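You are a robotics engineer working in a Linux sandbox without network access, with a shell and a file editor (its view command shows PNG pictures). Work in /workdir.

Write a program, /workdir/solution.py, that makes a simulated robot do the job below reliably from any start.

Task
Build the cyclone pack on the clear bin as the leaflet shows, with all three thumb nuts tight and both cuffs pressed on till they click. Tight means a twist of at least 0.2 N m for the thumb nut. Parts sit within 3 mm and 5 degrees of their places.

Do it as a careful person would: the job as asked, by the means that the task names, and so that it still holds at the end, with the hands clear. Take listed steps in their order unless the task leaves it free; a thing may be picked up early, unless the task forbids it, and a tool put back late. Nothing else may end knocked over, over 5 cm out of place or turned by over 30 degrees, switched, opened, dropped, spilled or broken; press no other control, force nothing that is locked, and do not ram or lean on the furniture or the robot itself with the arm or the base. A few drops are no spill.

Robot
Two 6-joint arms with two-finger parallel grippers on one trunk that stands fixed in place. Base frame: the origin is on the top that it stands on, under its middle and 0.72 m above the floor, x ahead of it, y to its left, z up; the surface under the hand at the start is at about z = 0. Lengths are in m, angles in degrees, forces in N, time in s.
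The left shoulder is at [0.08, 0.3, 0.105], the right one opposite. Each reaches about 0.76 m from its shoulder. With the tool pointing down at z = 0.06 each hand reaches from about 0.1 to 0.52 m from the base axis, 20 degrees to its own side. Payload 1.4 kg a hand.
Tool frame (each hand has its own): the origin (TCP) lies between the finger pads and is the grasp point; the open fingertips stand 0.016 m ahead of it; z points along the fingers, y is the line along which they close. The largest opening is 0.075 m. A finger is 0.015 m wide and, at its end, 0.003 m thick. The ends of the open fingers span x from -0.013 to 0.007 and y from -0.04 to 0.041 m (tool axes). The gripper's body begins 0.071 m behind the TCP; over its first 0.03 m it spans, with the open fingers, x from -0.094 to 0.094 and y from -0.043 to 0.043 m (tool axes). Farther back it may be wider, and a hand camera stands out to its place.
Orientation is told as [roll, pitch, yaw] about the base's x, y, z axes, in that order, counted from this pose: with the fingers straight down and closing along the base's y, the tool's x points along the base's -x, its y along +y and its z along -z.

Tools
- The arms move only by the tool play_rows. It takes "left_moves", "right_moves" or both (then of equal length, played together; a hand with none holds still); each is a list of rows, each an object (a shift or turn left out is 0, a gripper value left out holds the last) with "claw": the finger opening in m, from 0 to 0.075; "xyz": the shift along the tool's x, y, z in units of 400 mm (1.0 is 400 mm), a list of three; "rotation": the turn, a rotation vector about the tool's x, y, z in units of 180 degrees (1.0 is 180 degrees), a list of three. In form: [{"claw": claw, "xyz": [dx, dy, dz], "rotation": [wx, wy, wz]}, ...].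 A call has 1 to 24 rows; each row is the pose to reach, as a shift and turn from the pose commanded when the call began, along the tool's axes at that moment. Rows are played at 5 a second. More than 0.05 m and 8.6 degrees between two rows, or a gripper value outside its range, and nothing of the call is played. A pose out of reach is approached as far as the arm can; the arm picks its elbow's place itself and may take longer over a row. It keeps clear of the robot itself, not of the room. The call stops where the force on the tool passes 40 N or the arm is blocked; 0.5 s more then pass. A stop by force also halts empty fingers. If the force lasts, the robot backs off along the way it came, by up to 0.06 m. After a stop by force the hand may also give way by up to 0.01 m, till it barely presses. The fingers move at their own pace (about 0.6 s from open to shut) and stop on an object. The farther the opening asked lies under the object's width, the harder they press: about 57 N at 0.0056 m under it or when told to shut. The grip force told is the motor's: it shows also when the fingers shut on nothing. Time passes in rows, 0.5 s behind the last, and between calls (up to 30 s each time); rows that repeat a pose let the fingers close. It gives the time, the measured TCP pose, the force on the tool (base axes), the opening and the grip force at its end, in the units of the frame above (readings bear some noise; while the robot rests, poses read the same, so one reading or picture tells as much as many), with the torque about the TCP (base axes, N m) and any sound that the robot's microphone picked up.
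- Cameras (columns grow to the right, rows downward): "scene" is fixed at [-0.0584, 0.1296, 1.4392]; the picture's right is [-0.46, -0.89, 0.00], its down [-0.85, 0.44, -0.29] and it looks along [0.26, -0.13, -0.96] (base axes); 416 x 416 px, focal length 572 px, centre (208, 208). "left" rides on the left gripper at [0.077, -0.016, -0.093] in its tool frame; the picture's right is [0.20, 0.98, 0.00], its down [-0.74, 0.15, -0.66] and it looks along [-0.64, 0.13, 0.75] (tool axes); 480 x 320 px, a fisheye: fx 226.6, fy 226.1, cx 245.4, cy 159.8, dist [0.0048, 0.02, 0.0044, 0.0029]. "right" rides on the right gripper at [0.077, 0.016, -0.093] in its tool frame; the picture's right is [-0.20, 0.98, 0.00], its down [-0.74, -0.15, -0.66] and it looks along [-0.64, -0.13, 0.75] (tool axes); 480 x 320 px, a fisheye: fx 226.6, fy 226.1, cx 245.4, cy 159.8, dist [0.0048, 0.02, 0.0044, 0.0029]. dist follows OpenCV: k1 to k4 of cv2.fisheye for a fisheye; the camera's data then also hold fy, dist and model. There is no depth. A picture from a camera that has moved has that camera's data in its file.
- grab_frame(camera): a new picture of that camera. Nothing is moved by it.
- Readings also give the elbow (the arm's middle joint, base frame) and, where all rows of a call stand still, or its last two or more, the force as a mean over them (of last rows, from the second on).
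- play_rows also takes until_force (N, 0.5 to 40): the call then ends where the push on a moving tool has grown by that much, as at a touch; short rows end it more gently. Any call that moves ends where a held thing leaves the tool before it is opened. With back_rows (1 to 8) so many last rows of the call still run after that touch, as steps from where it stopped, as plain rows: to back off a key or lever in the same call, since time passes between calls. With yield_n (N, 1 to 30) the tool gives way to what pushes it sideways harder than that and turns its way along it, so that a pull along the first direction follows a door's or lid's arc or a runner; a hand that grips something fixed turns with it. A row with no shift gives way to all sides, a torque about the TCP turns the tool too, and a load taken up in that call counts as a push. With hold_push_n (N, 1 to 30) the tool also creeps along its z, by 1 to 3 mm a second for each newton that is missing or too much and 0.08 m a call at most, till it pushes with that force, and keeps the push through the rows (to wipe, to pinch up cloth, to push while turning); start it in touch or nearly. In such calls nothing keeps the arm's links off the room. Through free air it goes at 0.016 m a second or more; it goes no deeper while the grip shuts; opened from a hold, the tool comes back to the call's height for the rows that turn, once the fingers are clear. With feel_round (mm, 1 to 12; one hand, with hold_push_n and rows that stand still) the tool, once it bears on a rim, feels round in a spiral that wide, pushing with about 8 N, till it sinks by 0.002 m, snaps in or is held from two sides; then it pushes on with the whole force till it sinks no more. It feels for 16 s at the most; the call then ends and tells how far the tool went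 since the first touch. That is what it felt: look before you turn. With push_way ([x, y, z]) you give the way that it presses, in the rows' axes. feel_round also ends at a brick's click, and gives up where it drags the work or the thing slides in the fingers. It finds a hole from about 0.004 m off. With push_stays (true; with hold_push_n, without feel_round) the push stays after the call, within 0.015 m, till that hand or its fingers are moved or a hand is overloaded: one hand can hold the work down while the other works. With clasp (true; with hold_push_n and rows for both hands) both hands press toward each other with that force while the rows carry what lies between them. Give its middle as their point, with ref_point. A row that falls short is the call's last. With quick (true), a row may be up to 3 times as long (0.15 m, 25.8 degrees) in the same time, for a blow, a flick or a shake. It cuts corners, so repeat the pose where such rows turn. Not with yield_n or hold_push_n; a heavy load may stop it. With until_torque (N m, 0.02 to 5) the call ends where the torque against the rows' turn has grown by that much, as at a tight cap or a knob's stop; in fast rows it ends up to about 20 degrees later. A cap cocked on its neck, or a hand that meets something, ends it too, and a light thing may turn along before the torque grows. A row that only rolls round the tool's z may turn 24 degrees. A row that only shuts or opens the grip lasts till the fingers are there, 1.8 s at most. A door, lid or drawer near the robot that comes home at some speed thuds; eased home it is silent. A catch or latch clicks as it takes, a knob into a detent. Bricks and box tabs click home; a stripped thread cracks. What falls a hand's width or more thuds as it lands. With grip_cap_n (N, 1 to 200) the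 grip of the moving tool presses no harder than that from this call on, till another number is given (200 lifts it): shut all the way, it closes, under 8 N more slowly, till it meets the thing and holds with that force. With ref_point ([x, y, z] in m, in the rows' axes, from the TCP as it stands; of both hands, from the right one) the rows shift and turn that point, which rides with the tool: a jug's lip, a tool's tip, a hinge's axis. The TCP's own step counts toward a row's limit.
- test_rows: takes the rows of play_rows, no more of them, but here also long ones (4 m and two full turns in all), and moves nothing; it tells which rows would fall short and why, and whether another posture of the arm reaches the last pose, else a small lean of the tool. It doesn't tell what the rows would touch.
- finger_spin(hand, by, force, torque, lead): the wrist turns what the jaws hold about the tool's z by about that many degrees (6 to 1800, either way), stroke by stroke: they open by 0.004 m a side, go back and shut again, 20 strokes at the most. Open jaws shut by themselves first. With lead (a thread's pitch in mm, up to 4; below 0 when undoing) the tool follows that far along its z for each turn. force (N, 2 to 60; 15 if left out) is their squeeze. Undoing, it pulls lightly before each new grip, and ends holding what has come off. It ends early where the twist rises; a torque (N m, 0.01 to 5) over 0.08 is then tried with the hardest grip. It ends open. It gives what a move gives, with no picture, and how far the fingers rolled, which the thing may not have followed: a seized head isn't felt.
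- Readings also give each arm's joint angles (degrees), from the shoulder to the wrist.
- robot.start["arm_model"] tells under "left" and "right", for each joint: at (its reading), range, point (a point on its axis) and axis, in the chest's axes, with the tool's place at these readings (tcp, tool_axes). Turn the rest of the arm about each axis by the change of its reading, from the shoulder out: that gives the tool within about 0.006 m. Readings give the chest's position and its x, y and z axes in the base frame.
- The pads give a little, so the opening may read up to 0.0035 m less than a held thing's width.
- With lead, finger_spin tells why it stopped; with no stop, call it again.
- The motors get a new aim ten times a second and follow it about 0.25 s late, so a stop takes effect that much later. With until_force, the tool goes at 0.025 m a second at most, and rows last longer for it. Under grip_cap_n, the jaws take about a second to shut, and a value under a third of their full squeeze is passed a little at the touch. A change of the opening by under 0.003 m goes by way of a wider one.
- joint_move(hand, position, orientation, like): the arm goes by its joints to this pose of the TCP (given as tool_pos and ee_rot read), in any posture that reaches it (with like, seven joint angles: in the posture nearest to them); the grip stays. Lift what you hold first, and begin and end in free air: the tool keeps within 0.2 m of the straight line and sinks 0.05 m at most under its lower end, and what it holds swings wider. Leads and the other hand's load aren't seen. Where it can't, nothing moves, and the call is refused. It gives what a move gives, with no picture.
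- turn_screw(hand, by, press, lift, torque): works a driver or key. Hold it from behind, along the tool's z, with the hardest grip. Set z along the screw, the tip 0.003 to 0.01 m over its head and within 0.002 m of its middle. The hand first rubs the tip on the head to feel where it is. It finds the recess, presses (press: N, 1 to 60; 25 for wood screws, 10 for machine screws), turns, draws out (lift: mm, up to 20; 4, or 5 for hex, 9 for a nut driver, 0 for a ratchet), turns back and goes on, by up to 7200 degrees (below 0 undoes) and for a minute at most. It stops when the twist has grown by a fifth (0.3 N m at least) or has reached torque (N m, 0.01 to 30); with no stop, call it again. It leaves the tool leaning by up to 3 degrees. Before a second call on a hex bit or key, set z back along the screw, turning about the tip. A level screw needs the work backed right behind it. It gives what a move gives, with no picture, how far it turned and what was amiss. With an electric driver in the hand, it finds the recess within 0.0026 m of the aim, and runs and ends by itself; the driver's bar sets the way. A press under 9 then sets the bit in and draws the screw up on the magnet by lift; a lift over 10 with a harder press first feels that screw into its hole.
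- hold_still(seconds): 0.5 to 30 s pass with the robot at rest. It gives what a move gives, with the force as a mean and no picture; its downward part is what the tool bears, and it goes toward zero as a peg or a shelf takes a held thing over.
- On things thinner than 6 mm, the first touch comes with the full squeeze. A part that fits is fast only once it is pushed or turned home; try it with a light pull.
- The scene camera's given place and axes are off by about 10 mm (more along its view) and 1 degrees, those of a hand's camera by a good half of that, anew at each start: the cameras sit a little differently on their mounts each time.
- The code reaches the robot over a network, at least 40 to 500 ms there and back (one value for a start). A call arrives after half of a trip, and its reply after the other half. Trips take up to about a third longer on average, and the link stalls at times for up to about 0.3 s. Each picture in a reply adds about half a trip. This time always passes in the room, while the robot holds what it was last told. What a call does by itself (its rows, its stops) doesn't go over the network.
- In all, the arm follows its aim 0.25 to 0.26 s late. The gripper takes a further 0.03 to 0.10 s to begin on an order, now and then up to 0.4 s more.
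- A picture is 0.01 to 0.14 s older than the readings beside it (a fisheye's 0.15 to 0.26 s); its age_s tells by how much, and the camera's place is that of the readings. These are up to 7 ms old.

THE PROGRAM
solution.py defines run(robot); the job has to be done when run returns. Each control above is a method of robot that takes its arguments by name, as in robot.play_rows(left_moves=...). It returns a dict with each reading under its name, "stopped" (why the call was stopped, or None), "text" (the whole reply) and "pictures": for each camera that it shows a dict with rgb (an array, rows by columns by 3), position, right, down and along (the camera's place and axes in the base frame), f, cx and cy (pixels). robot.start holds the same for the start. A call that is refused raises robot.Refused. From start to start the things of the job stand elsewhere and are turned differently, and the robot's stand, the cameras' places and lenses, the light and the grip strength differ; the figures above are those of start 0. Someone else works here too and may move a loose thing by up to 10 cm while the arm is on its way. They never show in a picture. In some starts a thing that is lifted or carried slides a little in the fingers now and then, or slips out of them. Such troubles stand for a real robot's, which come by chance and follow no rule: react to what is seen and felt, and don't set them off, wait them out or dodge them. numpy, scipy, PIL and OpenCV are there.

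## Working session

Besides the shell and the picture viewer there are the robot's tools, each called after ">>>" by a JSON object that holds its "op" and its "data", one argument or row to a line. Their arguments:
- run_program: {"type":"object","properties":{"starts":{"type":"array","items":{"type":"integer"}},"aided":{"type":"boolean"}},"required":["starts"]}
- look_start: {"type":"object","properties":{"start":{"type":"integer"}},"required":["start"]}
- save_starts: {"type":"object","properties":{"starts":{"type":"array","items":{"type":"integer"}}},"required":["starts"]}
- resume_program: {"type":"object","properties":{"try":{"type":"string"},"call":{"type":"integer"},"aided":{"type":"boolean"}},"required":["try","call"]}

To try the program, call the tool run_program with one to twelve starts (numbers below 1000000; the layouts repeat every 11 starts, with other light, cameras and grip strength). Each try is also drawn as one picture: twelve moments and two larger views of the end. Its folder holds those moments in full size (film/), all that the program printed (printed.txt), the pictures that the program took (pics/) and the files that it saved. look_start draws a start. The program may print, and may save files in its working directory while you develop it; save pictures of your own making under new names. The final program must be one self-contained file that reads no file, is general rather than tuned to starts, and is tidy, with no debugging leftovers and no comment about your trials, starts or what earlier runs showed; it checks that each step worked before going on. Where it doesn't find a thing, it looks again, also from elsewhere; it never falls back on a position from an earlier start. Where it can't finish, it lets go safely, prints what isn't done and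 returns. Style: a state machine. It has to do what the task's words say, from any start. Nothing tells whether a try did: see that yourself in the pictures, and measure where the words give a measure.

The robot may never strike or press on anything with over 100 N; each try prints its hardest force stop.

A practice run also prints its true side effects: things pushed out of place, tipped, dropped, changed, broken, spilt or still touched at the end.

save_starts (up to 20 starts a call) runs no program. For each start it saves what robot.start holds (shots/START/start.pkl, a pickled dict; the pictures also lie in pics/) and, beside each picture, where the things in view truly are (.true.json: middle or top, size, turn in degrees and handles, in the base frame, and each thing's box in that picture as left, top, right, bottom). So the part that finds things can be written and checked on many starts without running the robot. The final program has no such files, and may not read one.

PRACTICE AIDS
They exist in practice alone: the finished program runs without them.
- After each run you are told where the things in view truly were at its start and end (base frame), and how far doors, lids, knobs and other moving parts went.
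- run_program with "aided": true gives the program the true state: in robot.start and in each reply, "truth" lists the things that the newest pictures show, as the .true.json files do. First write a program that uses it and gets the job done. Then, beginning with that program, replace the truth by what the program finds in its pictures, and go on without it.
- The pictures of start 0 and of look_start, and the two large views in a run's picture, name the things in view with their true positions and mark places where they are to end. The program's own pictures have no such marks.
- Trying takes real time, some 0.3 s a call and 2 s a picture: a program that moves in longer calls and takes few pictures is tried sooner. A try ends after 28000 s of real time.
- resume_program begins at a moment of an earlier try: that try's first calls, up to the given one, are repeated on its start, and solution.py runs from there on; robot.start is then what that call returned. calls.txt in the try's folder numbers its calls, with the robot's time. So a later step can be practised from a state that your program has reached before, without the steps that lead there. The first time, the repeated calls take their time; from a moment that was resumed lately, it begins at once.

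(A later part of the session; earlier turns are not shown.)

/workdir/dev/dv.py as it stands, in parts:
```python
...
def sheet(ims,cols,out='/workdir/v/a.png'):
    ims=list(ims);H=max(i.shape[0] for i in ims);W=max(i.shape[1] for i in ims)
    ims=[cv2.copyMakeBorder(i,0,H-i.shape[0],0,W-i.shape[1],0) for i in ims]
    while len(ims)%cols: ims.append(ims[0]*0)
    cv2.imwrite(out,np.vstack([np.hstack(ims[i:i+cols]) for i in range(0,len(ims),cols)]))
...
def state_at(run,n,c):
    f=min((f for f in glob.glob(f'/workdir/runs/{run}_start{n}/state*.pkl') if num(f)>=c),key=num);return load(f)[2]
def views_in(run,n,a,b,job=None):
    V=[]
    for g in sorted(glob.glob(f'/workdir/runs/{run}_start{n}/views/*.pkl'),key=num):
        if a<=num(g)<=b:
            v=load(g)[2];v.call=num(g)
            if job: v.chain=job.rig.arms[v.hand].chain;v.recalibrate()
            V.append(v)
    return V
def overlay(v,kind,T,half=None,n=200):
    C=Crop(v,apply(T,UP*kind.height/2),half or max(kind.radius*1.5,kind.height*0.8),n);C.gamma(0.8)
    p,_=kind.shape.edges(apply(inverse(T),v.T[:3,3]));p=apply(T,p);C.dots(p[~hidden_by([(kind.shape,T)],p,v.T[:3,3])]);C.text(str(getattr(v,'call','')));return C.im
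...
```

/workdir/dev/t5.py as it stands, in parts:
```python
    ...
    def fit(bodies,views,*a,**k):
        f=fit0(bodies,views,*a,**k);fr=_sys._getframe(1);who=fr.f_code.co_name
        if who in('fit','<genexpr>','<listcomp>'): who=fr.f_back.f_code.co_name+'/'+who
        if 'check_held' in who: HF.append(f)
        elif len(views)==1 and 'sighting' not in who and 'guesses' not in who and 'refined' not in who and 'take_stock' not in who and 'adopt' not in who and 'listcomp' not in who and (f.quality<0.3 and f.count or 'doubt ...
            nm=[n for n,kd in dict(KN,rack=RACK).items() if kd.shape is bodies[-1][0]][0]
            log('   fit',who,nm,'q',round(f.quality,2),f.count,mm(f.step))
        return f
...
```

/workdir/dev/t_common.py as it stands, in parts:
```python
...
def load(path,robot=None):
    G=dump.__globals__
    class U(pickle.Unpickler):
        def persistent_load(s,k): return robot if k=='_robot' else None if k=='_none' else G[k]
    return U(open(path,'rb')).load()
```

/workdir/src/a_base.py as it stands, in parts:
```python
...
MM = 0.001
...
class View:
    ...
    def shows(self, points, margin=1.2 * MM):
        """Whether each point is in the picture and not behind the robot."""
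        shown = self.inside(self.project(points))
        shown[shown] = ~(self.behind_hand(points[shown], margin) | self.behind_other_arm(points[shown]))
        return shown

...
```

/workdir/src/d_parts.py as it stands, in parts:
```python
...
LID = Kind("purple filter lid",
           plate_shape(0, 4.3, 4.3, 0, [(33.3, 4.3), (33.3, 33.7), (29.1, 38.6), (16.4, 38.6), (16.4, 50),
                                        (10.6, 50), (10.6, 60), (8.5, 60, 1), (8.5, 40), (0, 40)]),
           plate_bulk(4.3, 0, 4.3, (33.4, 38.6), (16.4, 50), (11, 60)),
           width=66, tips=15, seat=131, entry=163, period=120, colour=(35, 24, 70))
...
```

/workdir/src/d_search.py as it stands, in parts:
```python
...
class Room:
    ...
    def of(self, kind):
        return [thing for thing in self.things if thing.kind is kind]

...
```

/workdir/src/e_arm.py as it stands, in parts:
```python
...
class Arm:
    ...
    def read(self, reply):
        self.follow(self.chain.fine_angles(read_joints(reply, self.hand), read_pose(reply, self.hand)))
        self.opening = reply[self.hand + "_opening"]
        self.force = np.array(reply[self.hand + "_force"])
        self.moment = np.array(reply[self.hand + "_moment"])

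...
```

```bash
cd /workdir; cat dev/t5.py; tail -60 runs/025_start31/log.txt | cut -c1-220
```

```text
# development wrapper: logs, checkpoints, resume
import sys as _sys, traceback as _tb, os as _os
RESUME=None;LAST=None;VERB=1;DROPS=None;SLIPS={};BACK={}
def mm(x): return (np.array(x)*np.r_[[1e3]*3,[57.3]*3][:len(x)]).round(1)
def run(robot):
    G=run.__globals__;L=open('log.txt','w',buffering=1);N=[0];T=[0.];LOG=[];TR=[];HF=[];QS=[];ST=[]
    def log(*a): print(f'[{N[0]} {T[0]:.0f}]',*a,file=L)
    pr=print
    def both(*a,**k):
        pr(*a,**k)
        if 'file' not in k: log('PRINT',*a)
    G['print']=both;G['log']=log
    job=Job(robot);state='survey';_os.makedirs('views',exist_ok=True)
    if RESUME:
        N[0],state,job=load(RESUME,robot)
        for a in job.arms: a.in_step=False;a.read(robot.start)
    call0=Rig.call
    def counted(self,name,**kw):
        N[0]+=1
        try: r=call0(self,name,**kw)
        except robot.Refused as e: log('REFUSED',name,e);raise
        T[0]=r.get('time',T[0]) or T[0]
        if r.get('truth'): TR[:]=r['truth']
        if name=='test_rows':
            if 'fall short' in r['text']: log('   test:',r['text'][:200].replace('\n',' | '))
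        elif name!='grab_frame':
            extra=[l for l in r['text'].split('\n') if not l.startswith(('time','left_','right_','chest','left joints','right joints','stops so far'))]
            if extra: log('   text:',extra)
        return r
    Rig.call=counted
    fit0=fit_shapes
    def fit(bodies,views,*a,**k):
        f=fit0(bodies,views,*a,**k);fr=_sys._getframe(1);who=fr.f_code.co_name
        if who in('fit','<genexpr>','<listcomp>'): who=fr.f_back.f_code.co_name+'/'+who
        if 'check_held' in who: HF.append(f)
        elif len(views)==1 and 'sighting' not in who and 'guesses' not in who and 'refined' not in who and 'take_stock' not in who and 'adopt' not in who and 'listcomp' not in who and (f.quality<0.3 and f.count or 'doubt' not in who):
            nm=[n for n,kd in dict(KN,rack=RACK).items() if kd.shape is bodies[-1][0]][0]
            log('   fit',who,nm,'q',round(f.quality,2),f.count,mm(f.step))
        return f
    G['fit_shapes']=fit
    look0=Arm.look
    def look(arm):
        v=look0(arm);held=job.held.copy() if job.held is not None else None
        dump((N[0],cur[0],v,job.thing and Thing(job.thing.kind,job.thing.T.copy()),held,list(TR)),f'views/{N[0]}.pkl');return v
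    Arm.look=look
    def wrap(cls,name,show):
        f0=getattr(cls,name)
        def f(self,*a,**k):
            r=f0(self,*a,**k);show(self,r,*a,**k);return r
        setattr(cls,name,f)
    def st(arm): return f'F{arm.force} M{arm.moment} o{arm.opening}'
    def off(j): return mm(gap(j.seat,j.arm.pose()@j.held)) if j.held is not None and j.seat is not None else ''
    def held_log(j,r):
        b=max(HF[1:],key=lambda f:f.quality);log('   held',j.thing.kind.name,'q',round(HF[0].quality,2),mm(HF[0].step),*(('SLID' if j.held is j.gripped else 'alt',round(b.quality,2),mm(b.step)) if b.quality>HF[0].quality+0.08 else ()),'o',j.arm.opening);HF.clear()
    wrap(Job,'check_held',held_log)
    settle0=Arm.settle
    def settle(a,T_,*x):
        ST[:]=[T_,mm(gap(T_,a.pose())[:3])];r=settle0(a,T_,*x)
        if not(cur[0]=='screw' and r): log('   settle',r,*ST[1:],mm(gap(T_,a.pose()))[3:])
        return r
    Arm.settle=settle
    wrap(Arm,'grip',lambda a,r,c:cur[0]=='screw' or log('   grip',c,st(a)))
    wrap(Arm,'press',lambda a,r,c:log('   press',c,off(job),st(a)))
    wrap(Job,'lower',lambda j,r,aim:log('   lowered',round(r*1e3,1),off(j),st(j.arm)))
    def played(a,r,*x,**k):
        who=_sys._getframe(2).f_code.co_name;QS.append((N[0],cur[0],who,a.hand,a.q.copy(),a.command.copy(),a.force.copy(),a.moment.copy(),a.opening,a.claw))
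        if who=='settle': ST.append(mm(gap(ST[0],a.pose())[:3]))
        if who=='lower': log('     step',off(job),a.force)
    wrap(Arm,'play',played)
    wrap(Job,'sweep',lambda j,r,a,b,*x,**k:a>b and log('   sweep',a,b,mm(gap(j.nut_pose(b),j.arm.pose())),st(j.arm)))
    wrap(Job,'approach',lambda j,r,ts:log('   approach',r,len(ts),*((j.arm.hand,'tilt',j.transfer.tilt,'goal',mm(j.transfer.goal[:3,3]),round(lean_of(j.transfer.goal)),'cost',round(j.transfer.cost,2),'room',mm([j.transfer.pick.room,j.transfer.place.room]),'aside',mm(j.transfer.pick.aside),'at',mm(j.thing.T[:3,3])) if ts else ())))
    wrap(Room,'take_stock',lambda R,r,vs,**k:log('   stock',len(vs),'missing',[k.name for k in R.missing()],'fallen',[(t.kind.name,mm(t.middle()),round(lean_of(t.T))) for t in R.things if not t.upright()]))
    wrap(Job,'sighting',lambda j,r,v:log('   sighting',mm(gap(j.thing.T,r[0])),r[1] and round(r[1],2)))
    cur=[state];state=getattr(job,state)
    START=int(_os.getcwd().split('start')[-1])
    def step(state):
        cur[0]=state.__name__;log('==',cur[0],job.todo[0][0].name if job.todo else '','cpu',round(time.process_time()),'MB',__import__('resource').getrusage(0).ru_maxrss//1024)
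        if cur[0] in('choose','search','reach_nut','dropped'):
            vs=job.views
            if cur[0]!='search': job.views=[]
            dump((N[0],cur[0],job),f'state{N[0]}.pkl');job.views=vs
        try: return state()
        except robot.Refused as e:
            log(_tb.format_exc())
            for a in job.arms: a.in_step=False
            return job.setback('refused',job.resume)
    def until(state,*names):
        while state and state.__name__ not in names: state=step(state)
        return state
    def truth(kind): log('   TRUTH',[{k:v for k,v in t.items() if k not in('name','box')} for t in TR if t['name']==kind.name])
    def drop(kind,lean,z):
        job.setbacks=0;job.bad_poses=[];job.spot=None;job.todo=[(kind,None)];rng=np.random.default_rng(START);log('#### DROP',kind.name,lean,z)
        for _ in range(3):
            found=[]
            for th in [t for t in job.room.loose() if t.kind is kind and t.upright()]:
                picks=job.picks_for(th)
                spots=sorted(job.free_spots(th),key=lambda s:-job.room.space_for(kind,s))[:12]
                for s in spots:
                    for yaw in rng.permutation(12)*30:
                        found+=pair_up(th,picks,job.places_for(th,shifted(s,UP*z)@pose(R=yaw_turn(yaw))@kind.leaning(lean),0.01,picks))[:1]
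                        if found: break
                    if len(found)>3: break
                if found: break
            if not job.approach(found): log('cannot');return
            s=until(job.pick,'set_down','choose','finish')
            if s and s.__name__=='set_down': break
        else: return
        job.arm.grip(min(0.075,kind.width+0.012));job.arm.grip(0.0)
        old=[t for t in job.room.things if t is not job.thing];until(job.dropped,'choose','finish')
        for _ in range(5):
            truth(kind);new=[t for t in job.room.loose() if t.kind is kind and (t not in old)]
            log('#### FOUND',[(mm(t.middle()),round(lean_of(t.T))) for t in new])
            new=[t for t in new if not t.upright()]
            if not new: return
            job.spot=None;t0=time.process_time();ts=job.relays(new[0],job.picks_for(new[0]));log('   planned',len(ts),round(time.process_time()-t0))
            if not (job.approach(ts) or job.approach(job.clearings(new[0]))): log('#### NO WAY');return
            until(job.pick,'choose','finish')
    back=list(BACK.get(START,[]));slips=list(SLIPS.get(START,[]));travel0=Arm.travel
    def travel(a,path,claw=None,pace=1.0):
        if slips and cur[0]=='carry' and job.spot and KN[slips[0]] is job.thing.kind:
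            slips.pop(0);log('#### SLIP');travel0(a,[path[0] if len(path)>1 else (a.q*2+path[0])/3],claw,pace);a.grip(min(0.075,job.thing.kind.width+0.012));a.grip(0.0);return False
        return travel0(a,path,claw,pace)
    Arm.travel=travel
    try:
        if DROPS:
            until(state,'choose')
            for name,lean,z in DROPS[START]: drop(KN[name],lean,z)
            state=job.finish
        while state:
            if state.__name__=='choose' and back and job.todo and job.todo[0][0] is KN[back[0]]:
                kind=KN[back.pop(0)];job.spot=None;log('#### BACK',kind.name)
                for th in [t for t in job.room.loose() if t.kind is kind]:
                    picks={a:{k:p for k,p in P.items() if k[0]<0} for a,P in job.picks_for(th).items()}
                    if job.approach(job.relays(th,picks)): state=job.pick;break
            if LAST is not None and len(job.todo)<=LAST: break
            state=step(state)
        print('left:',[k.name for k,_ in job.todo])
    except Exception:
        log(_tb.format_exc());raise
    finally: dump(QS,'qs.pkl')
[708 1171]    fit pick/fit lid q 0.14 219 [ 0.9 -0.  -0.   0.   0.  -0.4]
[708 1171] PRINT Setback: the purple filter lid is not where it was.
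[708 1171] == search purple filter lid cpu 269 MB 221
[726 1198]    stock 6 missing [] fallen []
[726 1198] == choose purple filter lid cpu 276 MB 221
[728 1206]    approach True 22 right tilt 26 goal [364.2   1.8 131. ] 0 cost 0.79 room [50.4  7.5] aside [0. 0. 0.] at [ 620.7 -256.4    0.2]
[728 1206] == pick purple filter lid cpu 278 MB 221
[729 1206]    fit pick/fit lid q 0.05 221 [ 0.9  0.2 -0.   0.   0.   1.3]
[729 1206] PRINT Setback: the purple filter lid is not where it was.
[729 1206] == search purple filter lid cpu 278 MB 221
[747 1232]    stock 6 missing [] fallen []
[747 1232] == choose purple filter lid cpu 285 MB 221
[749 1241]    approach True 22 right tilt 26 goal [364.2   1.8 131. ] 0 cost 0.79 room [50.4  7.5] aside [0. 0. 0.] at [ 620.7 -256.4    0.3]
[749 1241] == pick purple filter lid cpu 287 MB 221
[750 1241]    fit pick/fit lid q 0.12 221 [ 1.6 -0.2 -0.1  0.   0.  -0. ]
[750 1241] PRINT Setback: the purple filter lid is not where it was.
[750 1241] == search purple filter lid cpu 287 MB 221
[768 1266]    stock 6 missing [] fallen []
[768 1266] == choose purple filter lid cpu 293 MB 221
[770 1274]    approach True 22 right tilt 26 goal [364.2   1.8 131. ] 0 cost 0.79 room [50.5  7.5] aside [0. 0. 0.] at [ 620.8 -256.4    0.3]
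[770 1274] == pick purple filter lid cpu 295 MB 221
[771 1274]    fit pick/fit lid q 0.09 213 [ 1.8  0.7  0.1  0.   0.  -1.9]
[771 1274] PRINT Setback: the purple filter lid is not where it was.
[771 1274] == search purple filter lid cpu 295 MB 221
[789 1301]    stock 6 missing [] fallen []
[789 1301] == choose purple filter lid cpu 302 MB 221
[791 1308]    approach True 22 right tilt 26 goal [364.2   1.8 131. ] 0 cost 0.79 room [50.4  7.5] aside [0. 0. 0.] at [ 620.8 -256.4    0.3]
[791 1308] == pick purple filter lid cpu 303 MB 221
[792 1308]    fit pick/fit lid q 0.1 205 [-0.1  0.7 -0.   0.   0.  -0. ]
[792 1308] PRINT Setback: the purple filter lid is not where it was.
[792 1308] == search purple filter lid cpu 303 MB 221
[810 1334]    stock 6 missing [] fallen []
[810 1334] == choose purple filter lid cpu 310 MB 221
[812 1343]    approach True 22 right tilt 26 goal [364.2   1.8 131. ] 0 cost 0.79 room [50.4  7.5] aside [0. 0. 0.] at [ 620.8 -256.3    0.2]
[812 1343] == pick purple filter lid cpu 311 MB 221
[813 1343]    fit pick/fit lid q 0.08 231 [ 2.5  0.4 -0.1  0.   0.  -0.6]
[813 1343] PRINT Setback: the purple filter lid is not where it was.
[813 1343] == search purple filter lid cpu 311 MB 221
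[831 1368]    stock 6 missing [] fallen []
[831 1368] == choose purple filter lid cpu 317 MB 221
[833 1376]    approach True 23 right tilt 26 goal [364.2   1.8 131. ] 0 cost 0.79 room [50.5  7.5] aside [0. 0. 0.] at [ 620.7 -256.5    0.7]
[833 1376] == pick purple filter lid cpu 319 MB 221
[834 1376]    fit pick/fit lid q 0.06 211 [ 1.5  0.6  0.   0.   0.  -0. ]
[834 1376] PRINT Setback: the purple filter lid is not where it was.
[834 1376] == search purple filter lid cpu 319 MB 221
[852 1400]    stock 6 missing [] fallen []
[852 1400] == choose purple filter lid cpu 324 MB 221
[854 1408]    approach True 23 right tilt 26 goal [364.2   1.8 131. ] 0 cost 0.79 room [50.5  7.5] aside [0. 0. 0.] at [ 620.9 -256.4    0.3]
[854 1408] == pick purple filter lid cpu 325 MB 221
[855 1408]    fit pick/fit lid q 0.12 213 [-0.4  0.5 -0.1  0.   0.   0.1]
[855 1408] PRINT Setback: the purple filter lid is not where it was.
[855 1408] == search purple filter lid cpu 325 MB 221
[873 1433]    stock 6 missing [] fallen []
[873 1433] == choose purple filter lid cpu 330 MB 221
[875 1441]    approach True 23 right tilt 26 goal [364.2   1.8 131. ] 0 cost 0.79 room [50.4  7.5] aside [0. 0. 0.] at [ 620.8 -256.4    0.4]
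[875 1441] == pick purple filter lid cpu 331 MB 221
[876 1441]    fit pick/fit lid q 0.1 209 [ 3.2  0.8 -0.   0.   0.  -1.5]
[876 1441] PRINT Setback: the purple filter lid is not where it was.
[876 1441] == finish purple filter lid cpu 332 MB 221
[878 1446] PRINT left: ['purple filter lid', 'thumb nut', 'thumb nut', 'thumb nut', 'yellow outlet cuff']
```

```bash
cd /workdir; grep -n "lid" runs/025_start31/log.txt | head -30 | cut -c1-220; cat > dev/q1.py <<'E'
exec(open('/workdir/dev/dv.py').read())
job=state_at('025',31,726)
V=views_in('025',31,708,729,job)
lid=job.room.of(LID)[0];print(lid.T[:3,3])
ims=[]
for v in V:
    if v.shows(lid.T[None,:3,3])[0]:
        ims.append(overlay(v,LID,lid.T,0.1,330))
        print(v.call,v.T[:3,3].round(3),job.room.fit(LID,lid.T,[v],lid,3*MM,6)[1], job.room.fit(LID,lid.T,[v],lid,10*MM,12)[0][:3,3],job.room.fit(LID,lid.T,[v],lid,10*MM,12)[1])
sheet(ims,4)
E
python3 dev/q1.py
```

```text
418:[537 888] == choose purple filter lid cpu 198 MB 221
420:[539 895] == pick purple filter lid cpu 200 MB 221
421:[540 895]    fit pick/fit lid q 0.07 221 [ 0.1  0.8 -0.1  0.   0.   0.2]
422:[540 895] PRINT Setback: the purple filter lid is not where it was.
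423:[540 895] == search purple filter lid cpu 200 MB 221
425:[558 920] == choose purple filter lid cpu 205 MB 221
427:[560 928] == pick purple filter lid cpu 207 MB 221
428:[561 928]    fit pick/fit lid q 0.12 226 [ 1.4 -0.1 -0.   0.   0.  -0.3]
429:[561 928] PRINT Setback: the purple filter lid is not where it was.
430:[561 928] == search purple filter lid cpu 207 MB 221
432:[579 953] == choose purple filter lid cpu 213 MB 221
434:[581 962] == pick purple filter lid cpu 215 MB 221
435:[582 962]    fit pick/fit lid q 0.1 215 [ 1.7 -0.2 -0.1  0.   0.  -0.2]
436:[582 962] PRINT Setback: the purple filter lid is not where it was.
437:[582 962] == search purple filter lid cpu 215 MB 221
439:[600 987] == choose purple filter lid cpu 220 MB 221
441:[602 995] == pick purple filter lid cpu 222 MB 221
442:[603 995]    fit pick/fit lid q 0.09 224 [ 2.   0.4 -0.1  0.   0.  -0.1]
443:[603 995] PRINT Setback: the purple filter lid is not where it was.
444:[603 995] == search purple filter lid cpu 222 MB 221
446:[621 1019] == choose purple filter lid cpu 227 MB 221
448:[623 1028] == pick purple filter lid cpu 229 MB 221
449:[624 1028]    fit pick/fit lid q 0.06 225 [ 1.6 -0.3  0.   0.   0.  -1.7]
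450:[624 1028] PRINT Setback: the purple filter lid is not where it was.
451:[624 1028] == search purple filter lid cpu 229 MB 221
453:[642 1054] == choose purple filter lid cpu 237 MB 221
455:[644 1063] == pick purple filter lid cpu 239 MB 221
456:[645 1063]    fit pick/fit lid q 0.07 227 [0.9 0.2 0.1 0.  0.  1.1]
457:[645 1063] PRINT Setback: the purple filter lid is not where it was.
458:[645 1063] == search purple filter lid cpu 239 MB 221
[ 0.62071233 -0.25638848  0.00021616]
708 [ 0.513 -0.256  0.118] 0.1389796310241859 [ 0.62204089 -0.25631025  0.00019811] 0.1370289263943876
711 [ 0.554 -0.261  0.212] 0.5251423944620526 [ 0.62078036 -0.25661591  0.00063512] 0.5261770300181532
714 [ 0.5   -0.222  0.242] 0.4537676455820093 [ 0.62139055 -0.25588323  0.00059745] 0.45487942336311665
717 [ 0.545 -0.238  0.336] 0.495418799473669 [ 0.6195703  -0.25518255  0.00032054] 0.4966007124916553
720 [ 0.438 -0.187  0.314] 0.4192089073223453 [ 0.61955604 -0.25578478  0.00025524] 0.4233651974372407
723 [ 0.438 -0.253  0.18 ] 0.5236895643564801 [ 0.61984979 -0.25658476  0.00020081] 0.5240660138759172
729 [ 0.513 -0.256  0.121] 0.045681791740449694 [ 0.6251417  -0.25594192  0.0001678 ] 0.057716966557937836
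```

View /workdir/v/a.png

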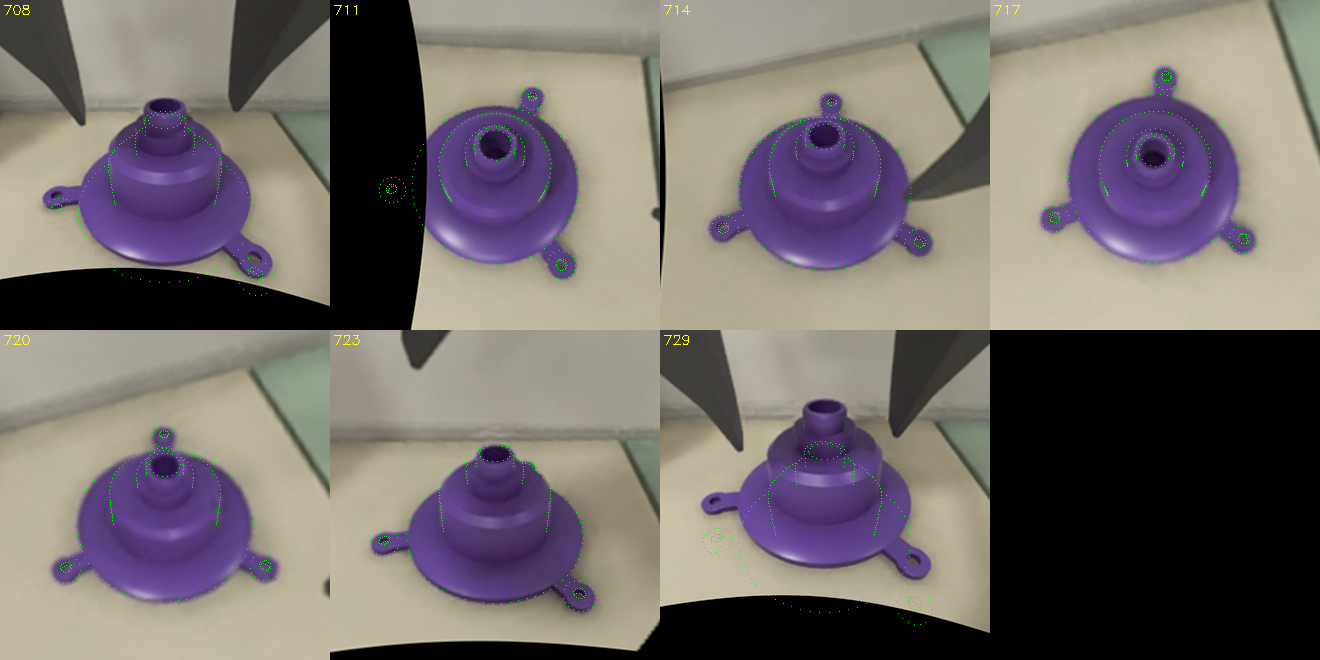

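```bash
cd /workdir; cat src/e_arm.py; cat > dev/q2.py <<'E'
exec(open('/workdir/dev/dv.py').read())
QS=load('runs/025_start31/qs.pkl')
for q in QS:
    if 700<q[0]<730 or 533<q[0]<541: print(q[0],q[1],q[2],q[3],np.degrees(q[4]).round(1),q[5][:3,3].round(3))
E
python3 dev/q2.py; sed -n '536,541p;726,730p' runs/025_start31/calls.txt | cut -c1-200
```

```text
# ---------------------------------------------------------------- the hand's body

def finger_spheres():
    """One finger in the tool frame, with y counted outwards from its pad."""
    spheres = []
    for z in (14.5, 11, 7, 2.5, -3, -9, -16, -24, -33, -44, -56):
        radius = np.interp(-z, [-16, 12, 45, 60], [3, 7.6, 22, 25]) / 2
        back = np.interp(-z, [-16, -8, 40, 60], [-6, -12, -55, -75]) + radius
        front = 7 - radius
        count = 2 + int((front - back) / max(4.5, 1.5 * radius))
        spheres += [(x, radius, z, radius) for x in np.linspace(back, front, count)]
    return np.array(spheres + [(-88, 14, -60, 12)]) * MM


FINGER = finger_spheres()
PALM = np.array([(x, y, -79, 13) for x in (-82, -56, -30, -4) for y in (-32, -11, 11, 32)]
                + [(-44, 0, -112, 44), (-44, 0, -150, 40)]) * MM
CAMERA = np.array([(85, -18, -102, 20), (57, -12, -104, 10), (35, -8, -110, 10), (15, -4, -116, 10)]) * MM
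HAND_OUTLINE = np.array([(-44, 0, -130, 50), (-44, 0, -70, 65), (-10, 30, -15, 32), (-10, -30, -15, 32),
                         (75, 0, -102, 40)]) * MM


def hand_spheres(hand, opening):
    finger = FINGER + [0, opening / 2, 0, 0]
    return np.vstack([finger, finger * [1, -1, 1, 1], PALM, CAMERA * [1, SIDE[hand], 1, 1]])


def placed_spheres(T, spheres):
    return np.c_[apply(T, spheres[:, :3]), spheres[:, 3]]


# ---------------------------------------------------------------- moving an arm

class Arm:
    """One arm: what it reads, what it was told, and moves in true coordinates."""

    STIFFNESS = np.array([80.0, 80.0, 80.0, 10.0, 10.0, 10.0])

    def __init__(self, rig, hand):
        start = rig.robot.start
        self.rig, self.hand = rig, hand
        self.chain = Chain(start["arm_model"][hand], np.array(start["chest position"]))
        self.q = read_joints(start, hand)
        self.drift = np.zeros(6)
        self.read(start)
        self.command = self.chain.forward(self.q)
        self.claw, self.stopped, self.in_step, self.pushing = self.opening, False, False, 0.0

    def read(self, reply):
        self.follow(self.chain.fine_angles(read_joints(reply, self.hand), read_pose(reply, self.hand)))
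        self.opening = reply[self.hand + "_opening"]
        self.force = np.array(reply[self.hand + "_force"])
        self.moment = np.array(reply[self.hand + "_moment"])

    def follow(self, q):
        self.drift = np.clip(self.drift + (q - self.q) / Chain.PLAY, -1, 1)
        self.q = q

    def pose(self):
        """Where the tool truly is."""
        return self.chain.true_pose(self.q, self.drift)

    def rows(self, commands, claw=None):
        """Rows for play_rows that lead through the commanded poses."""
        rows, back, last = [], inverse(self.command), np.zeros(3)
        for T in commands:
            step = back @ T
            short = turn_vector(step[:3, :3]) / math.pi
            long = short * (1 - 2 / max(norm(short), 1e-9))
            last = long if norm(short) > 0.2 and norm(long - last) < norm(short - last) else short
            rows.append({"xyz": (step[:3, 3] / 0.4).tolist(), "rotation": last.tolist()})
            if claw is not None:
                rows[-1]["claw"] = float(np.clip(claw, 0, 0.075))
        return rows

    def play(self, commands, claw=None, **options):
        """Plays the commanded poses."""
        self.claw = self.claw if claw is None else claw
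        for first in range(0, len(commands), 24):
            chunk = commands[first:first + 24]
            reply = self.rig.call("play_rows", **{self.hand + "_moves": self.rows(chunk, claw)}, **options)
            self.command = chunk[-1]
            self.stopped = bool(reply["stopped"]) or "out of reach" in reply["text"]
            if self.stopped:
                self.command, self.in_step, self.pushing = self.chain.forward(self.q), False, 0.0
                return

    def get_in_step(self):
        """Makes the robot's commanded pose a known one again, as it is lost at each stop."""
        if not self.in_step:
            self.command = self.chain.forward(self.q)
            angles = Rotation.from_matrix(self.command[:3, :3] @ TOOL_DOWN).as_euler("xyz", degrees=True)
            try:
                self.rig.call("joint_move", hand=self.hand, position=self.command[:3, 3].tolist(),
                              orientation=angles.tolist(), like=np.insert(np.degrees(self.q), 2, 0).tolist())
                self.in_step = True
            except self.rig.robot.Refused:
                pass

    def along(self, path, pace=1.0):
        """Commanded poses, a row apart, that follow a path of joint angles and ease in and out."""
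        fine = [path[0]]
        for a, b in zip(path, path[1:]):
            count = 1 + int(np.abs(b - a).max() / 0.04)
            fine += [a + (b - a) * k / count for k in range(1, count + 1)]
        poses = [self.chain.forward(q) for q in fine]
        steps = [gap(A, B) for A, B in zip(poses, poses[1:])]
        length = np.cumsum([0] + [max(norm(s[:3]) / 0.04, norm(s[3:]) / 0.13, 1e-9) for s in steps]) / pace
        count = int(length[-1]) + 3
        speed = np.minimum(1.0, 0.4 * np.minimum(np.arange(count) + 1, count - np.arange(count)))
        marks = np.cumsum(speed) / speed.sum() * length[-1]
        return [self.chain.forward(np.array([np.interp(m, length, joint) for joint in np.array(fine).T]))
                for m in marks]

    def allows(self, path, claw=None):
        """Whether the robot itself finds nothing against a path of joint angles from here."""
        self.get_in_step()
        path = [self.q, *path]
        spans = np.array([np.abs(b - a).max() for a, b in zip(path, path[1:])]) + 1e-6
        counts = 1 + (spans / spans.sum() * (24 - len(spans))).astype(int)
        poses = [self.chain.forward(a + (b - a) * k / count)
                 for a, b, count in zip(path, path[1:], counts) for k in range(1, count + 1)]
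        return "fall short" not in self.rig.call("test_rows", **{self.hand + "_moves": self.rows(poses, claw)})["text"]

    def travel(self, path, claw=None, pace=1.0):
        """Follows a path of joint angles; returns whether nothing stopped it."""
        self.get_in_step()
        commands = self.along([self.q, *path], pace)
        self.play(self.line(gap(self.command, commands[0]), 0.04) + commands[1:] + commands[-1:] * 2, claw)
        return not self.stopped

    def line(self, step, row=0.01):
        """Commanded poses that go on by step (shift and turn) from the present command."""
        count = 1 + int(max(norm(step[:3]) / row, norm(step[3:]) / max(0.01, min(0.13, 8 * row))))
        return [nudged(self.command, step * k / count) for k in range(1, count + 1)]

    def shift(self, shift, row=0.01, **options):
        self.play(self.line(np.r_[shift, 0, 0, 0], row), **options)

    def glide(self, T, row=0.01, **options):
        """Goes straight to the true pose T, as far as the joints' friction lets it."""
        aim = self.chain.forward(self.q) @ inverse(self.chain.true_pose(self.q)) @ T
        self.play(self.line(gap(self.command, aim), row), **options)

    def rise_to(self, T):
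        """Goes straight up to the height of T."""
        self.glide(at_height(self.pose(), max(T[2, 3], self.pose()[2, 3])), 0.008)

    def settle(self, T, within, tries=4):
        """Nudges the tool until its point is within (level, upright, turn) of T."""
        for _ in range(tries + 1):
            miss = gap(self.pose(), T)
            if norm(miss[:2]) < within[0] and abs(miss[2]) < within[1] and norm(miss[3:]) < within[2]:
                return True
            if _ < tries:
                commands = self.line(0.8 * miss, min(0.005, max(1e-4, 0.51 * norm(miss[:3]))))
                self.play(commands + commands[-1:])
        return False

    def grip(self, claw):
        self.play([self.command] * 3, claw)

    def press(self, force):
        """Pushes down on what the tool rests on, with the joints led so that the tool keeps its pose."""
        torque = self.chain.jacobian(self.q)[1][:3].T @ (-UP * (force - self.pushing))
        step = gap(self.chain.forward(self.q), self.chain.forward(self.q + torque / self.STIFFNESS))
        commands = self.line(step, 0.005)
        self.pushing = force
        self.play(commands + commands[-1:] * 2)

    def holds(self, kind):
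        return self.claw == 0 and abs(self.opening - kind.width + MM) < 4 * MM

    def look(self):
        time.sleep(0.25)
        picture, other = self.rig.call("grab_frame", camera=self.hand)["pictures"][self.hand], self.other()
        return View(picture, self.hand, self.chain, self.q, self.drift, self.opening, other.outline(other.q))

    def other(self):
        return self.rig.arms[HANDS[self.hand == "left"]]

    def outline(self, q):
        """A few spheres that cover the arm."""
        T, points, _, _ = self.chain.frames(q, True)
        upper = [(*(points[1] + (points[2] - points[1]) * share), 0.055) for share in (-0.25, 0, 0.25, 0.5, 0.75)]
        return np.vstack([upper, self.link_spheres(q), placed_spheres(T, HAND_OUTLINE)])

    def link_spheres(self, q):
        _, points, _, _ = self.chain.frames(q, True)
        centres = [points[2] + (points[3] - points[2]) * share for share in (0, 0.25, 0.5, 0.75, 1)]
        return np.c_[centres + [points[4], points[5]], [0.05, 0.04, 0.04, 0.04, 0.045, 0.042, 0.042]]

    def bulk(self, q):
        """Blocks that enclose the arm."""
        return blocks(*[(x, y, 0, r, z - r, z + r) for x, y, z, r in self.outline(q)])


class Rig:
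    """The robot with its two arms."""

    def __init__(self, robot):
        self.robot, self.sounds = robot, []
        self.arms = {hand: Arm(self, hand) for hand in HANDS}

    def call(self, name, **arguments):
        reply = getattr(self.robot, name)(**arguments)
        if "left_tool_pos" in reply:
            for arm in self.arms.values():
                arm.read(reply)
        self.sounds += [line for line in reply["text"].splitlines() if line.startswith("heard")]
        return reply
534 insert glide right [44.3 17.  78.5 54.9 88.6 -0.6] [0.364 0.001 0.163]
535 release grip right [44.3 17.  78.5 54.9 88.6 -0.6] [0.364 0.001 0.163]
536 release glide right [44.1 18.8 66.6 64.7 88.5 -0.7] [ 0.363 -0.001  0.205]
539 choose travel right [ 3.8 60.1 26.3 66.2 87.3 -5.3] [ 0.622 -0.259  0.081]
701 search travel right [  4.4  31.4  60.8  56.6  64.2 -19.1] [ 0.541 -0.202  0.161]
704 search travel right [  9.5  36.4  65.1  46.5 112.6 -84.2] [ 0.607 -0.314  0.145]
707 choose travel right [ 4.  59.4 27.2 65.3 87.5 -5.5] [ 0.622 -0.259  0.081]
710 search travel right [-11.5  46.3  46.4  58.7  70.1  62. ] [ 0.611 -0.318  0.141]
713 search travel right [-8.5 26.9 74.5 65.5 69.4 86.3] [ 0.506 -0.264  0.144]
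716 search travel right [-7.4 15.8 77.6 35.5 82.6 99.1] [ 0.589 -0.304  0.266]
719 search travel right [-3.9 14.  74.2 56.8 71.2 69. ] [ 0.502 -0.236  0.245]
722 search travel right [  4.3  30.9  62.1  55.9  64.  -18.9] [ 0.541 -0.202  0.161]
725 search travel right [  9.5  36.4  65.1  46.3 112.6 -84.3] [ 0.607 -0.314  0.145]
728 choose travel right [ 4.1 60.8 23.5 67.2 87.4 -5.5] [ 0.622 -0.259  0.081]
536 888.5 s play_rows
537 888.9 s grab_frame
538 891.0 s test_rows
539 894.8 s play_rows
540 895.1 s grab_frame
541 897.8 s test_rows
726 1198.3 s grab_frame
727 1201.7 s test_rows
728 1205.7 s play_rows
729 1206.0 s grab_frame
730 1210.0 s test_rows
```

```bash
cd /workdir; cat src/a_base.py
```

```text
"""Builds the cyclone pack on the clear bin with two arms and their hand cameras."""
import copy
import itertools
import math
import time

import cv2
import numpy as np
import scipy.sparse as sparse
from scipy.optimize import linear_sum_assignment
from scipy.spatial import ConvexHull
from scipy.spatial.transform import Rotation

cv2.setNumThreads(1)

HANDS = ("left", "right")
SIDE = {"left": 1, "right": -1}
JOINTS = [0, 1, 3, 4, 5, 6]
TOOL_DOWN = np.diag([-1.0, 1.0, -1.0])
UP = np.array([0.0, 0.0, 1.0])
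MM = 0.001


# ---------------------------------------------------------------- geometry

def norm(v):
    return math.sqrt(float(np.dot(v, v)))


def wrap(degrees):
    return (degrees + 180.0) % 360.0 - 180.0


def turn(vector):
    """Rotation matrix of a rotation vector."""
    angle = norm(vector)
    if angle < 1e-12:
        return np.eye(3)
    x, y, z = np.asarray(vector) / angle
    c, s = math.cos(angle), math.sin(angle)
    d = 1 - c
    return np.array([[c + x * x * d, x * y * d - z * s, x * z * d + y * s],
                     [x * y * d + z * s, c + y * y * d, y * z * d - x * s],
                     [x * z * d - y * s, y * z * d + x * s, c + z * z * d]])


def turn_vector(R):
    """Rotation vector of a rotation matrix."""
    v = 0.5 * np.array([R[2, 1] - R[1, 2], R[0, 2] - R[2, 0], R[1, 0] - R[0, 1]])
    s, c = norm(v), 0.5 * (R[0, 0] + R[1, 1] + R[2, 2] - 1)
    if c < -0.9:
        return Rotation.from_matrix(R).as_rotvec()
    return v if s < 1e-9 else v * (math.atan2(s, c) / s)


def yaw_turn(degrees):
    return turn(UP * math.radians(degrees))


def pose(position=(0, 0, 0), R=None):
    T = np.eye(4)
    T[:3, 3] = position
    if R is not None:
        T[:3, :3] = R
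    return T


def inverse(T):
    return pose(-T[:3, :3].T @ T[:3, 3], T[:3, :3].T)


def apply(T, points):
    return np.asarray(points) @ T[:3, :3].T + T[:3, 3]


def shifted(T, shift):
    return pose(T[:3, 3] + shift, T[:3, :3])


def at_height(T, z):
    return shifted(T, UP * (z - T[2, 3]))


def nudged(T, step):
    """T moved by step[:3] and turned about its own origin by step[3:] (outer axes)."""
    return pose(T[:3, 3] + step[:3], turn(step[3:]) @ T[:3, :3])


def gap(A, B):
    """The step that nudges A onto B."""
    return np.concatenate([B[:3, 3] - A[:3, 3], turn_vector(B[:3, :3] @ A[:3, :3].T)])


def yaw_of(T):
    return math.degrees(math.atan2(T[1, 0] - T[0, 1], T[0, 0] + T[1, 1]))


def lean_of(T):
    return math.degrees(math.acos(min(1.0, max(-1.0, T[2, 2]))))


def tool_axes(heading, tilt):
    """Fingers leaning by tilt towards heading, closing along a level line."""
    return yaw_turn(heading) @ turn([0, -math.radians(tilt), 0]) @ TOOL_DOWN


def read_pose(reply, hand):
    R = Rotation.from_euler("xyz", reply[hand + "_ee_rot"], degrees=True).as_matrix()
    return pose(reply[hand + "_tool_pos"], R @ TOOL_DOWN)


def read_joints(reply, hand):
    return np.radians(np.array(reply[hand + "_joint angles"], float)[JOINTS])


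def cross_rows(a, b):
    return a[..., [1, 2, 0]] * b[..., [2, 0, 1]] - a[..., [2, 0, 1]] * b[..., [1, 2, 0]]


def angle_about(axis, a, b):
    """The turn about axis that takes the direction a nearest to b."""
    return math.atan2(axis @ cross_rows(a, b), a @ b - (a @ axis) * (b @ axis))


# ---------------------------------------------------------------- arm model

class Chain:
    """Kinematics of one arm and the errors between its readings and its true pose."""

    OFFSETS, MOUNT, SAG = slice(0, 6), slice(6, 12), slice(12, 16)
    LENS, BASE, LINKS = slice(16, 20), slice(20, 26), slice(26, 41)
    ERROR_MEAN = np.r_[np.radians([0, 0.2, -0.6, 0, 0, 0]), np.zeros(6), np.radians([0.05, 0.12, 0.27, 0.66]),
                       0.35, 0.2, -0.6, 0, 0, 0, -2 * MM, np.radians([0, -0.9, 0]), np.zeros(15)]
    ERROR_SPREAD = np.r_[np.radians([1, 1, 1.5, 3, 3, 4]), [7 * MM] * 3, np.radians([0.5] * 3),
                         np.radians([0.03, 0.07, 0.12, 0.3]), 0.4, 0.4, 0.6, 0.6,
                         6 * MM, 6 * MM, 3 * MM, np.radians([0.6, 0.6, 0.3]), [0.6 * MM] * 15]
    PLAY = np.radians([0.11, 0.02, 0.02, 0.02, 0.06, 0.03])

    def __init__(self, model, chest):
        self.zero = np.radians(np.array(model["at"])[JOINTS])
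        self.limits = np.radians(np.array(model["range"])[JOINTS])
        self.points = np.array(model["point"])[JOINTS] + chest
        axes = np.array(model["axis"])[JOINTS]
        self.axes = axes / np.linalg.norm(axes, axis=1)[:, None]
        R = Rotation.from_matrix(np.array(model["tool_axes"]).T).as_matrix()
        self.tool = pose(np.array(model["tcp"]) + chest, R)
        self.errors, self.white = self.ERROR_MEAN.copy(), np.full(3, 180.0)

    def frames(self, q, flawed=False):
        """Tool pose, a point on and the direction of each joint axis, and each link's turn."""
        R, t = np.eye(3), np.zeros(3)
        if flawed:
            base, links = self.errors[self.BASE], self.errors[self.LINKS].reshape(5, 3)
            R = turn(base[3:])
            t = self.points[0] + base[:3] - R @ self.points[0]
        points, axes, turns = np.empty((6, 3)), np.empty((6, 3)), []
        for i in range(6):
            points[i] = R @ self.points[i] + t
            axes[i] = R @ self.axes[i]
            Q = turn(axes[i] * (q[i] - self.zero[i]))
            R, t = Q @ R, Q @ (t - points[i]) + points[i]
            turns.append(R)
            if flawed and i < 5:
                t = t + R @ links[i]
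        return pose(t, R) @ self.tool, points, axes, turns

    def forward(self, q):
        """The pose of the tool as the robot reads and commands it."""
        return self.frames(q)[0]

    def true_angles(self, q, drift):
        """drift tells, from -1 to 1, on which side of its play each joint lies."""
        angles = q + self.errors[self.OFFSETS] - self.PLAY * drift
        angles[1:5] += self.errors[self.SAG] * self.weight_torque(q)[1:5]
        return angles

    def true_pose(self, q, drift=0.0):
        return self.frames(self.true_angles(q, drift), True)[0]

    def mount(self):
        error = self.errors[self.MOUNT]
        return pose(error[:3], turn(error[3:]))

    def error_slopes(self, q, camera):
        """How the camera's pose (6) and lens (4) change with each of the errors."""
        _, pivots, axes, turns = self.frames(self.true_angles(q, 0.0), True)
        eye, slopes = camera[:3, 3], np.zeros((10, len(self.errors)))
        joints = np.vstack([cross_rows(axes, eye - pivots).T, axes.T])
        slopes[:6, self.OFFSETS] = joints
        slopes[:6, self.MOUNT] = np.kron(np.eye(2), camera[:3, :3])
        slopes[:6, self.SAG] = joints[:, 1:5] * self.weight_torque(q)[1:5]
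        slopes[6:, self.LENS] = np.eye(4)
        slopes[:6, self.BASE] = np.eye(6)
        slopes[:3, self.BASE][:, 3:] = cross_rows(np.eye(3), eye - pivots[0]).T
        slopes[:3, self.LINKS] = np.hstack(turns[:5])
        return slopes

    def weight_torque(self, q):
        """Torque of the arm's own weight on each joint."""
        T, p, axes, _ = self.frames(q)
        centres = [(p[1] + p[2]) / 2, (p[2] + p[3]) / 2, (p[3] + p[4]) / 2, p[5],
                   apply(T, [-0.04, 0, -0.09])]
        torque = np.zeros(6)
        for link, (mass, centre) in enumerate(zip((1.2, 0.9, 0.4, 0.4, 0.6), centres)):
            lever = centre - p[:link + 2]
            a = axes[:link + 2]
            torque[:link + 2] += 9.81 * mass * (a[:, 1] * lever[:, 0] - a[:, 0] * lever[:, 1])
        return torque

    def jacobian(self, q, flawed=False):
        T, points, axes, _ = self.frames(q, flawed)
        return T, np.vstack([cross_rows(axes, T[:3, 3] - points).T, axes.T])

    def guess(self, T):
        """Joint angles for T in closed form, good to a degree or two, and whatever their limits."""
        p, axes = self.points, self.axes
        wrist = p[4] + axes[4] * ((p[5] - p[4]) @ axes[4])
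        motion = T @ inverse(self.tool)
        swing = angle_about(axes[0], wrist - p[0], apply(motion, wrist) - p[0])
        motion = pose(p[0], turn(-swing * axes[0])) @ pose(-p[0]) @ motion
        last = motion[:3, :3] @ axes[5]
        pitch = angle_about(axes[1], axes[4], cross_rows(axes[1], last))
        R = turn(pitch * axes[1])
        bend = angle_about(axes[4], axes[5], R.T @ last)
        roll = turn_vector((R @ turn(bend * axes[4])).T @ motion[:3, :3]) @ axes[5]
        span = apply(motion, wrist) - R @ (wrist - p[3]) - p[1]
        upper, fore = p[2] - p[1], p[3] - p[2]
        a, b, c = norm(upper), norm(fore), norm(span)
        elbow = math.acos(min(1.0, max(-1.0, (c * c - a * a - b * b) / (2 * a * b))))
        elbow -= angle_about(axes[1], upper, fore)
        shoulder = angle_about(axes[1], upper + turn(elbow * axes[1]) @ fore, span)
        q = self.zero + [swing, shoulder, elbow, pitch - shoulder - elbow, bend, roll]
        return (q - self.errors[self.OFFSETS] + math.pi) % (2 * math.pi) - math.pi

    def solve(self, T, margin=3.0):
        """Joint readings at which the tool truly is at T, or None."""
        low = self.limits[:, 0] + math.radians(margin)
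        high = self.limits[:, 1] - math.radians(margin)
        low[2] = max(low[2], math.radians(14))
        q = self.guess(T)
        for step in range(6):
            slack = 0.0 if step > 1 else 0.1
            if (q < low - slack).any() or (q > high + slack).any():
                return None
            now, J = self.jacobian(self.true_angles(q, 0.0), True)
            error = gap(now, T)
            if step > 1 and norm(error) < 5e-5:
                return q
            q = q + J.T @ np.linalg.solve(J @ J.T + 1e-7 * np.eye(6), error)
        return None

    def fine_angles(self, q, T):
        """The joint readings q made finer by the reading T of the tool's pose."""
        now, J = self.jacobian(q)
        weight = np.r_[[12.0] * 3, [1.0] * 3]
        J = J * weight[:, None]
        return q + np.linalg.solve(J.T @ J + np.eye(6), J.T @ (gap(now, T) * weight))


# ---------------------------------------------------------------- cameras

def hull_planes(corners):
    """Faces of the convex body with these corners (mm)."""
    return np.unique(ConvexHull(np.array(corners) * MM).equations.round(7), axis=0)


def finger_piece(*levels):
    return hull_planes([(x, y, z) for z, back, thick in levels for x in (7, back) for y in (0, thick)])


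FINGER_HULLS = [finger_piece((16, -5, 2.8), (9, -10.5, 3.9), (-11.8, -29, 7.4)),
                finger_piece((-11.8, -29, 7.4), (-45, -59, 21.4), (-58, -72, 25))]
PALM_HULL = hull_planes([(x, y, z) for x in (-94, 8) for y in (-50, 50) for z in (-54, -130)])


class View:
    """A hand camera's picture with its calibrated pose."""

    def __init__(self, picture, hand, chain, q, drift, opening, other_arm):
        self.rgb = np.asarray(picture["rgb"])
        self.hand, self.chain, self.q, self.drift, self.opening = hand, chain, q, drift, opening
        axes = np.c_[picture["right"], picture["down"], picture["along"]]
        read = pose(picture["position"], Rotation.from_matrix(axes).as_matrix())
        self.on_tool = inverse(chain.forward(q)) @ read
        self.told = np.array([picture["f"], picture["fy"], picture["cx"], picture["cy"]], float)
        self.dist = np.array(picture["dist"], float)
        self.other_arm, self.gradient = other_arm, None
        self.recalibrate()

    def recalibrate(self):
        self.tool = self.chain.true_pose(self.q, self.drift)
        self.T = self.tool @ self.on_tool @ self.chain.mount()
        self.lens = self.told + self.chain.errors[Chain.LENS]

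    def taken_from(self, q, other_arm):
        """The view, without a picture, that the same camera would have at the joint angles q."""
        view = copy.copy(self)
        view.q, view.drift, view.opening, view.other_arm = q, 0.0, 0.075, other_arm
        view.rgb = view.gradient = None
        view.recalibrate()
        return view

    def inside(self, pixels):
        u, v = pixels[..., 0], pixels[..., 1]
        return (u > 3) & (u < 476) & (v > 3) & (v < 316) & (np.hypot(u - 245, v - 160) < 245)

    def behind_hand(self, points, margin=1.2 * MM):
        """Whether the camera's own hand hides each point."""
        back = inverse(self.tool)
        eye = apply(back, self.T[:3, 3])
        way = apply(back, points) - eye
        pieces = [(PALM_HULL, np.ones(3), 0.0)]
        pieces += [(planes, np.array([1, side, 1]), self.opening / 2) for planes in FINGER_HULLS for side in (-1, 1)]
        hidden = np.zeros(len(points), bool)
        for planes, mirror, out in pieces:
            rate = (way * mirror) @ planes[:, :3].T + 1e-12
            share = (margin - planes[:, 3] - planes[:, :3] @ (eye * mirror - [0, out, 0])) / rate
            enter = np.where(rate < 0, share, 0).max(1)
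            hidden |= enter < np.where(rate > 0, share, 1).min(1, initial=1)
        return hidden

    def behind_other_arm(self, points):
        way = points - self.T[:3, 3]
        length = np.linalg.norm(way, axis=1)[:, None]
        centres = self.other_arm[:, :3] - self.T[:3, 3]
        along = np.clip((way / length) @ centres.T, 0, length)
        return ((centres ** 2).sum(1) - 2 * along * ((way / length) @ centres.T) + along ** 2
                < self.other_arm[:, 3] ** 2).any(1)

    def shows(self, points, margin=1.2 * MM):
        """Whether each point is in the picture and not behind the robot."""
        shown = self.inside(self.project(points))
        shown[shown] = ~(self.behind_hand(points[shown], margin) | self.behind_other_arm(points[shown]))
        return shown

    def sees(self, point, within):
        """Whether the point is near and roughly ahead of the camera."""
        way = point - self.T[:3, 3]
        return norm(way) < within and way @ self.T[:3, 2] > 0.4 * norm(way)

    def free_pixels(self):
        """Mask of the pixels that show the room."""
        pixels = np.dstack(np.meshgrid(np.arange(120), np.arange(80))).reshape(-1, 2) * 4 + 1.5
        free = self.inside(pixels) & ~self.behind_hand(self.T[:3, 3] + self.rays(pixels), 3 * MM)
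        return np.kron(free.reshape(80, 120), np.ones((4, 4))).astype(np.uint8)

    def slopes(self):
        """Colour gradients along x and y, on a scale that does not depend on the light."""
        if self.gradient is None:
            light = cv2.GaussianBlur((self.rgb.astype(np.float32) / 180) ** 2.2, (0, 0), 0.6)
            around = cv2.blur(cv2.blur(light.mean(2), (15, 15)), (15, 15)) + 0.03
            gradient = np.dstack([cv2.Scharr(light, -1, 1, 0), cv2.Scharr(light, -1, 0, 1)])
            self.gradient = np.round(gradient * (52 * around ** -0.8)[..., None]).astype(np.int16)
        return self.gradient

    def bend(self, angle):
        k, a = self.dist, angle * angle
        return angle * (1 + a * (k[0] + a * (k[1] + a * (k[2] + a * k[3]))))

    def pixels_of(self, X):
        """Pixels of points given in the camera's frame."""
        r = np.hypot(X[..., 0], X[..., 1]) + 1e-12
        scale = self.bend(np.arctan2(r, X[..., 2])) / r
        return X[..., :2] * scale[..., None] * self.lens[:2] + self.lens[2:]

    def project(self, points):
        return self.pixels_of((np.asarray(points) - self.T[:3, 3]) @ self.T[:3, :3])

    def bearings(self, pixels):
        """Unit rays of pixels in the camera's frame."""
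        xy = (np.asarray(pixels, float) - self.lens[2:]) / self.lens[:2]
        r = np.hypot(xy[..., 0], xy[..., 1]) + 1e-12
        table = np.linspace(0, 1.5, 600)
        angle = np.interp(r, self.bend(table), table)
        return np.concatenate([xy * (np.sin(angle) / r)[..., None], np.cos(angle)[..., None]], -1)

    def rays(self, pixels):
        return self.bearings(pixels) @ self.T[:3, :3].T

    def on_plane(self, pixels, height):
        ray = self.rays(pixels)
        return self.T[:3, 3] + ray * ((height - self.T[2, 3]) / ray[..., 2])[..., None]
```

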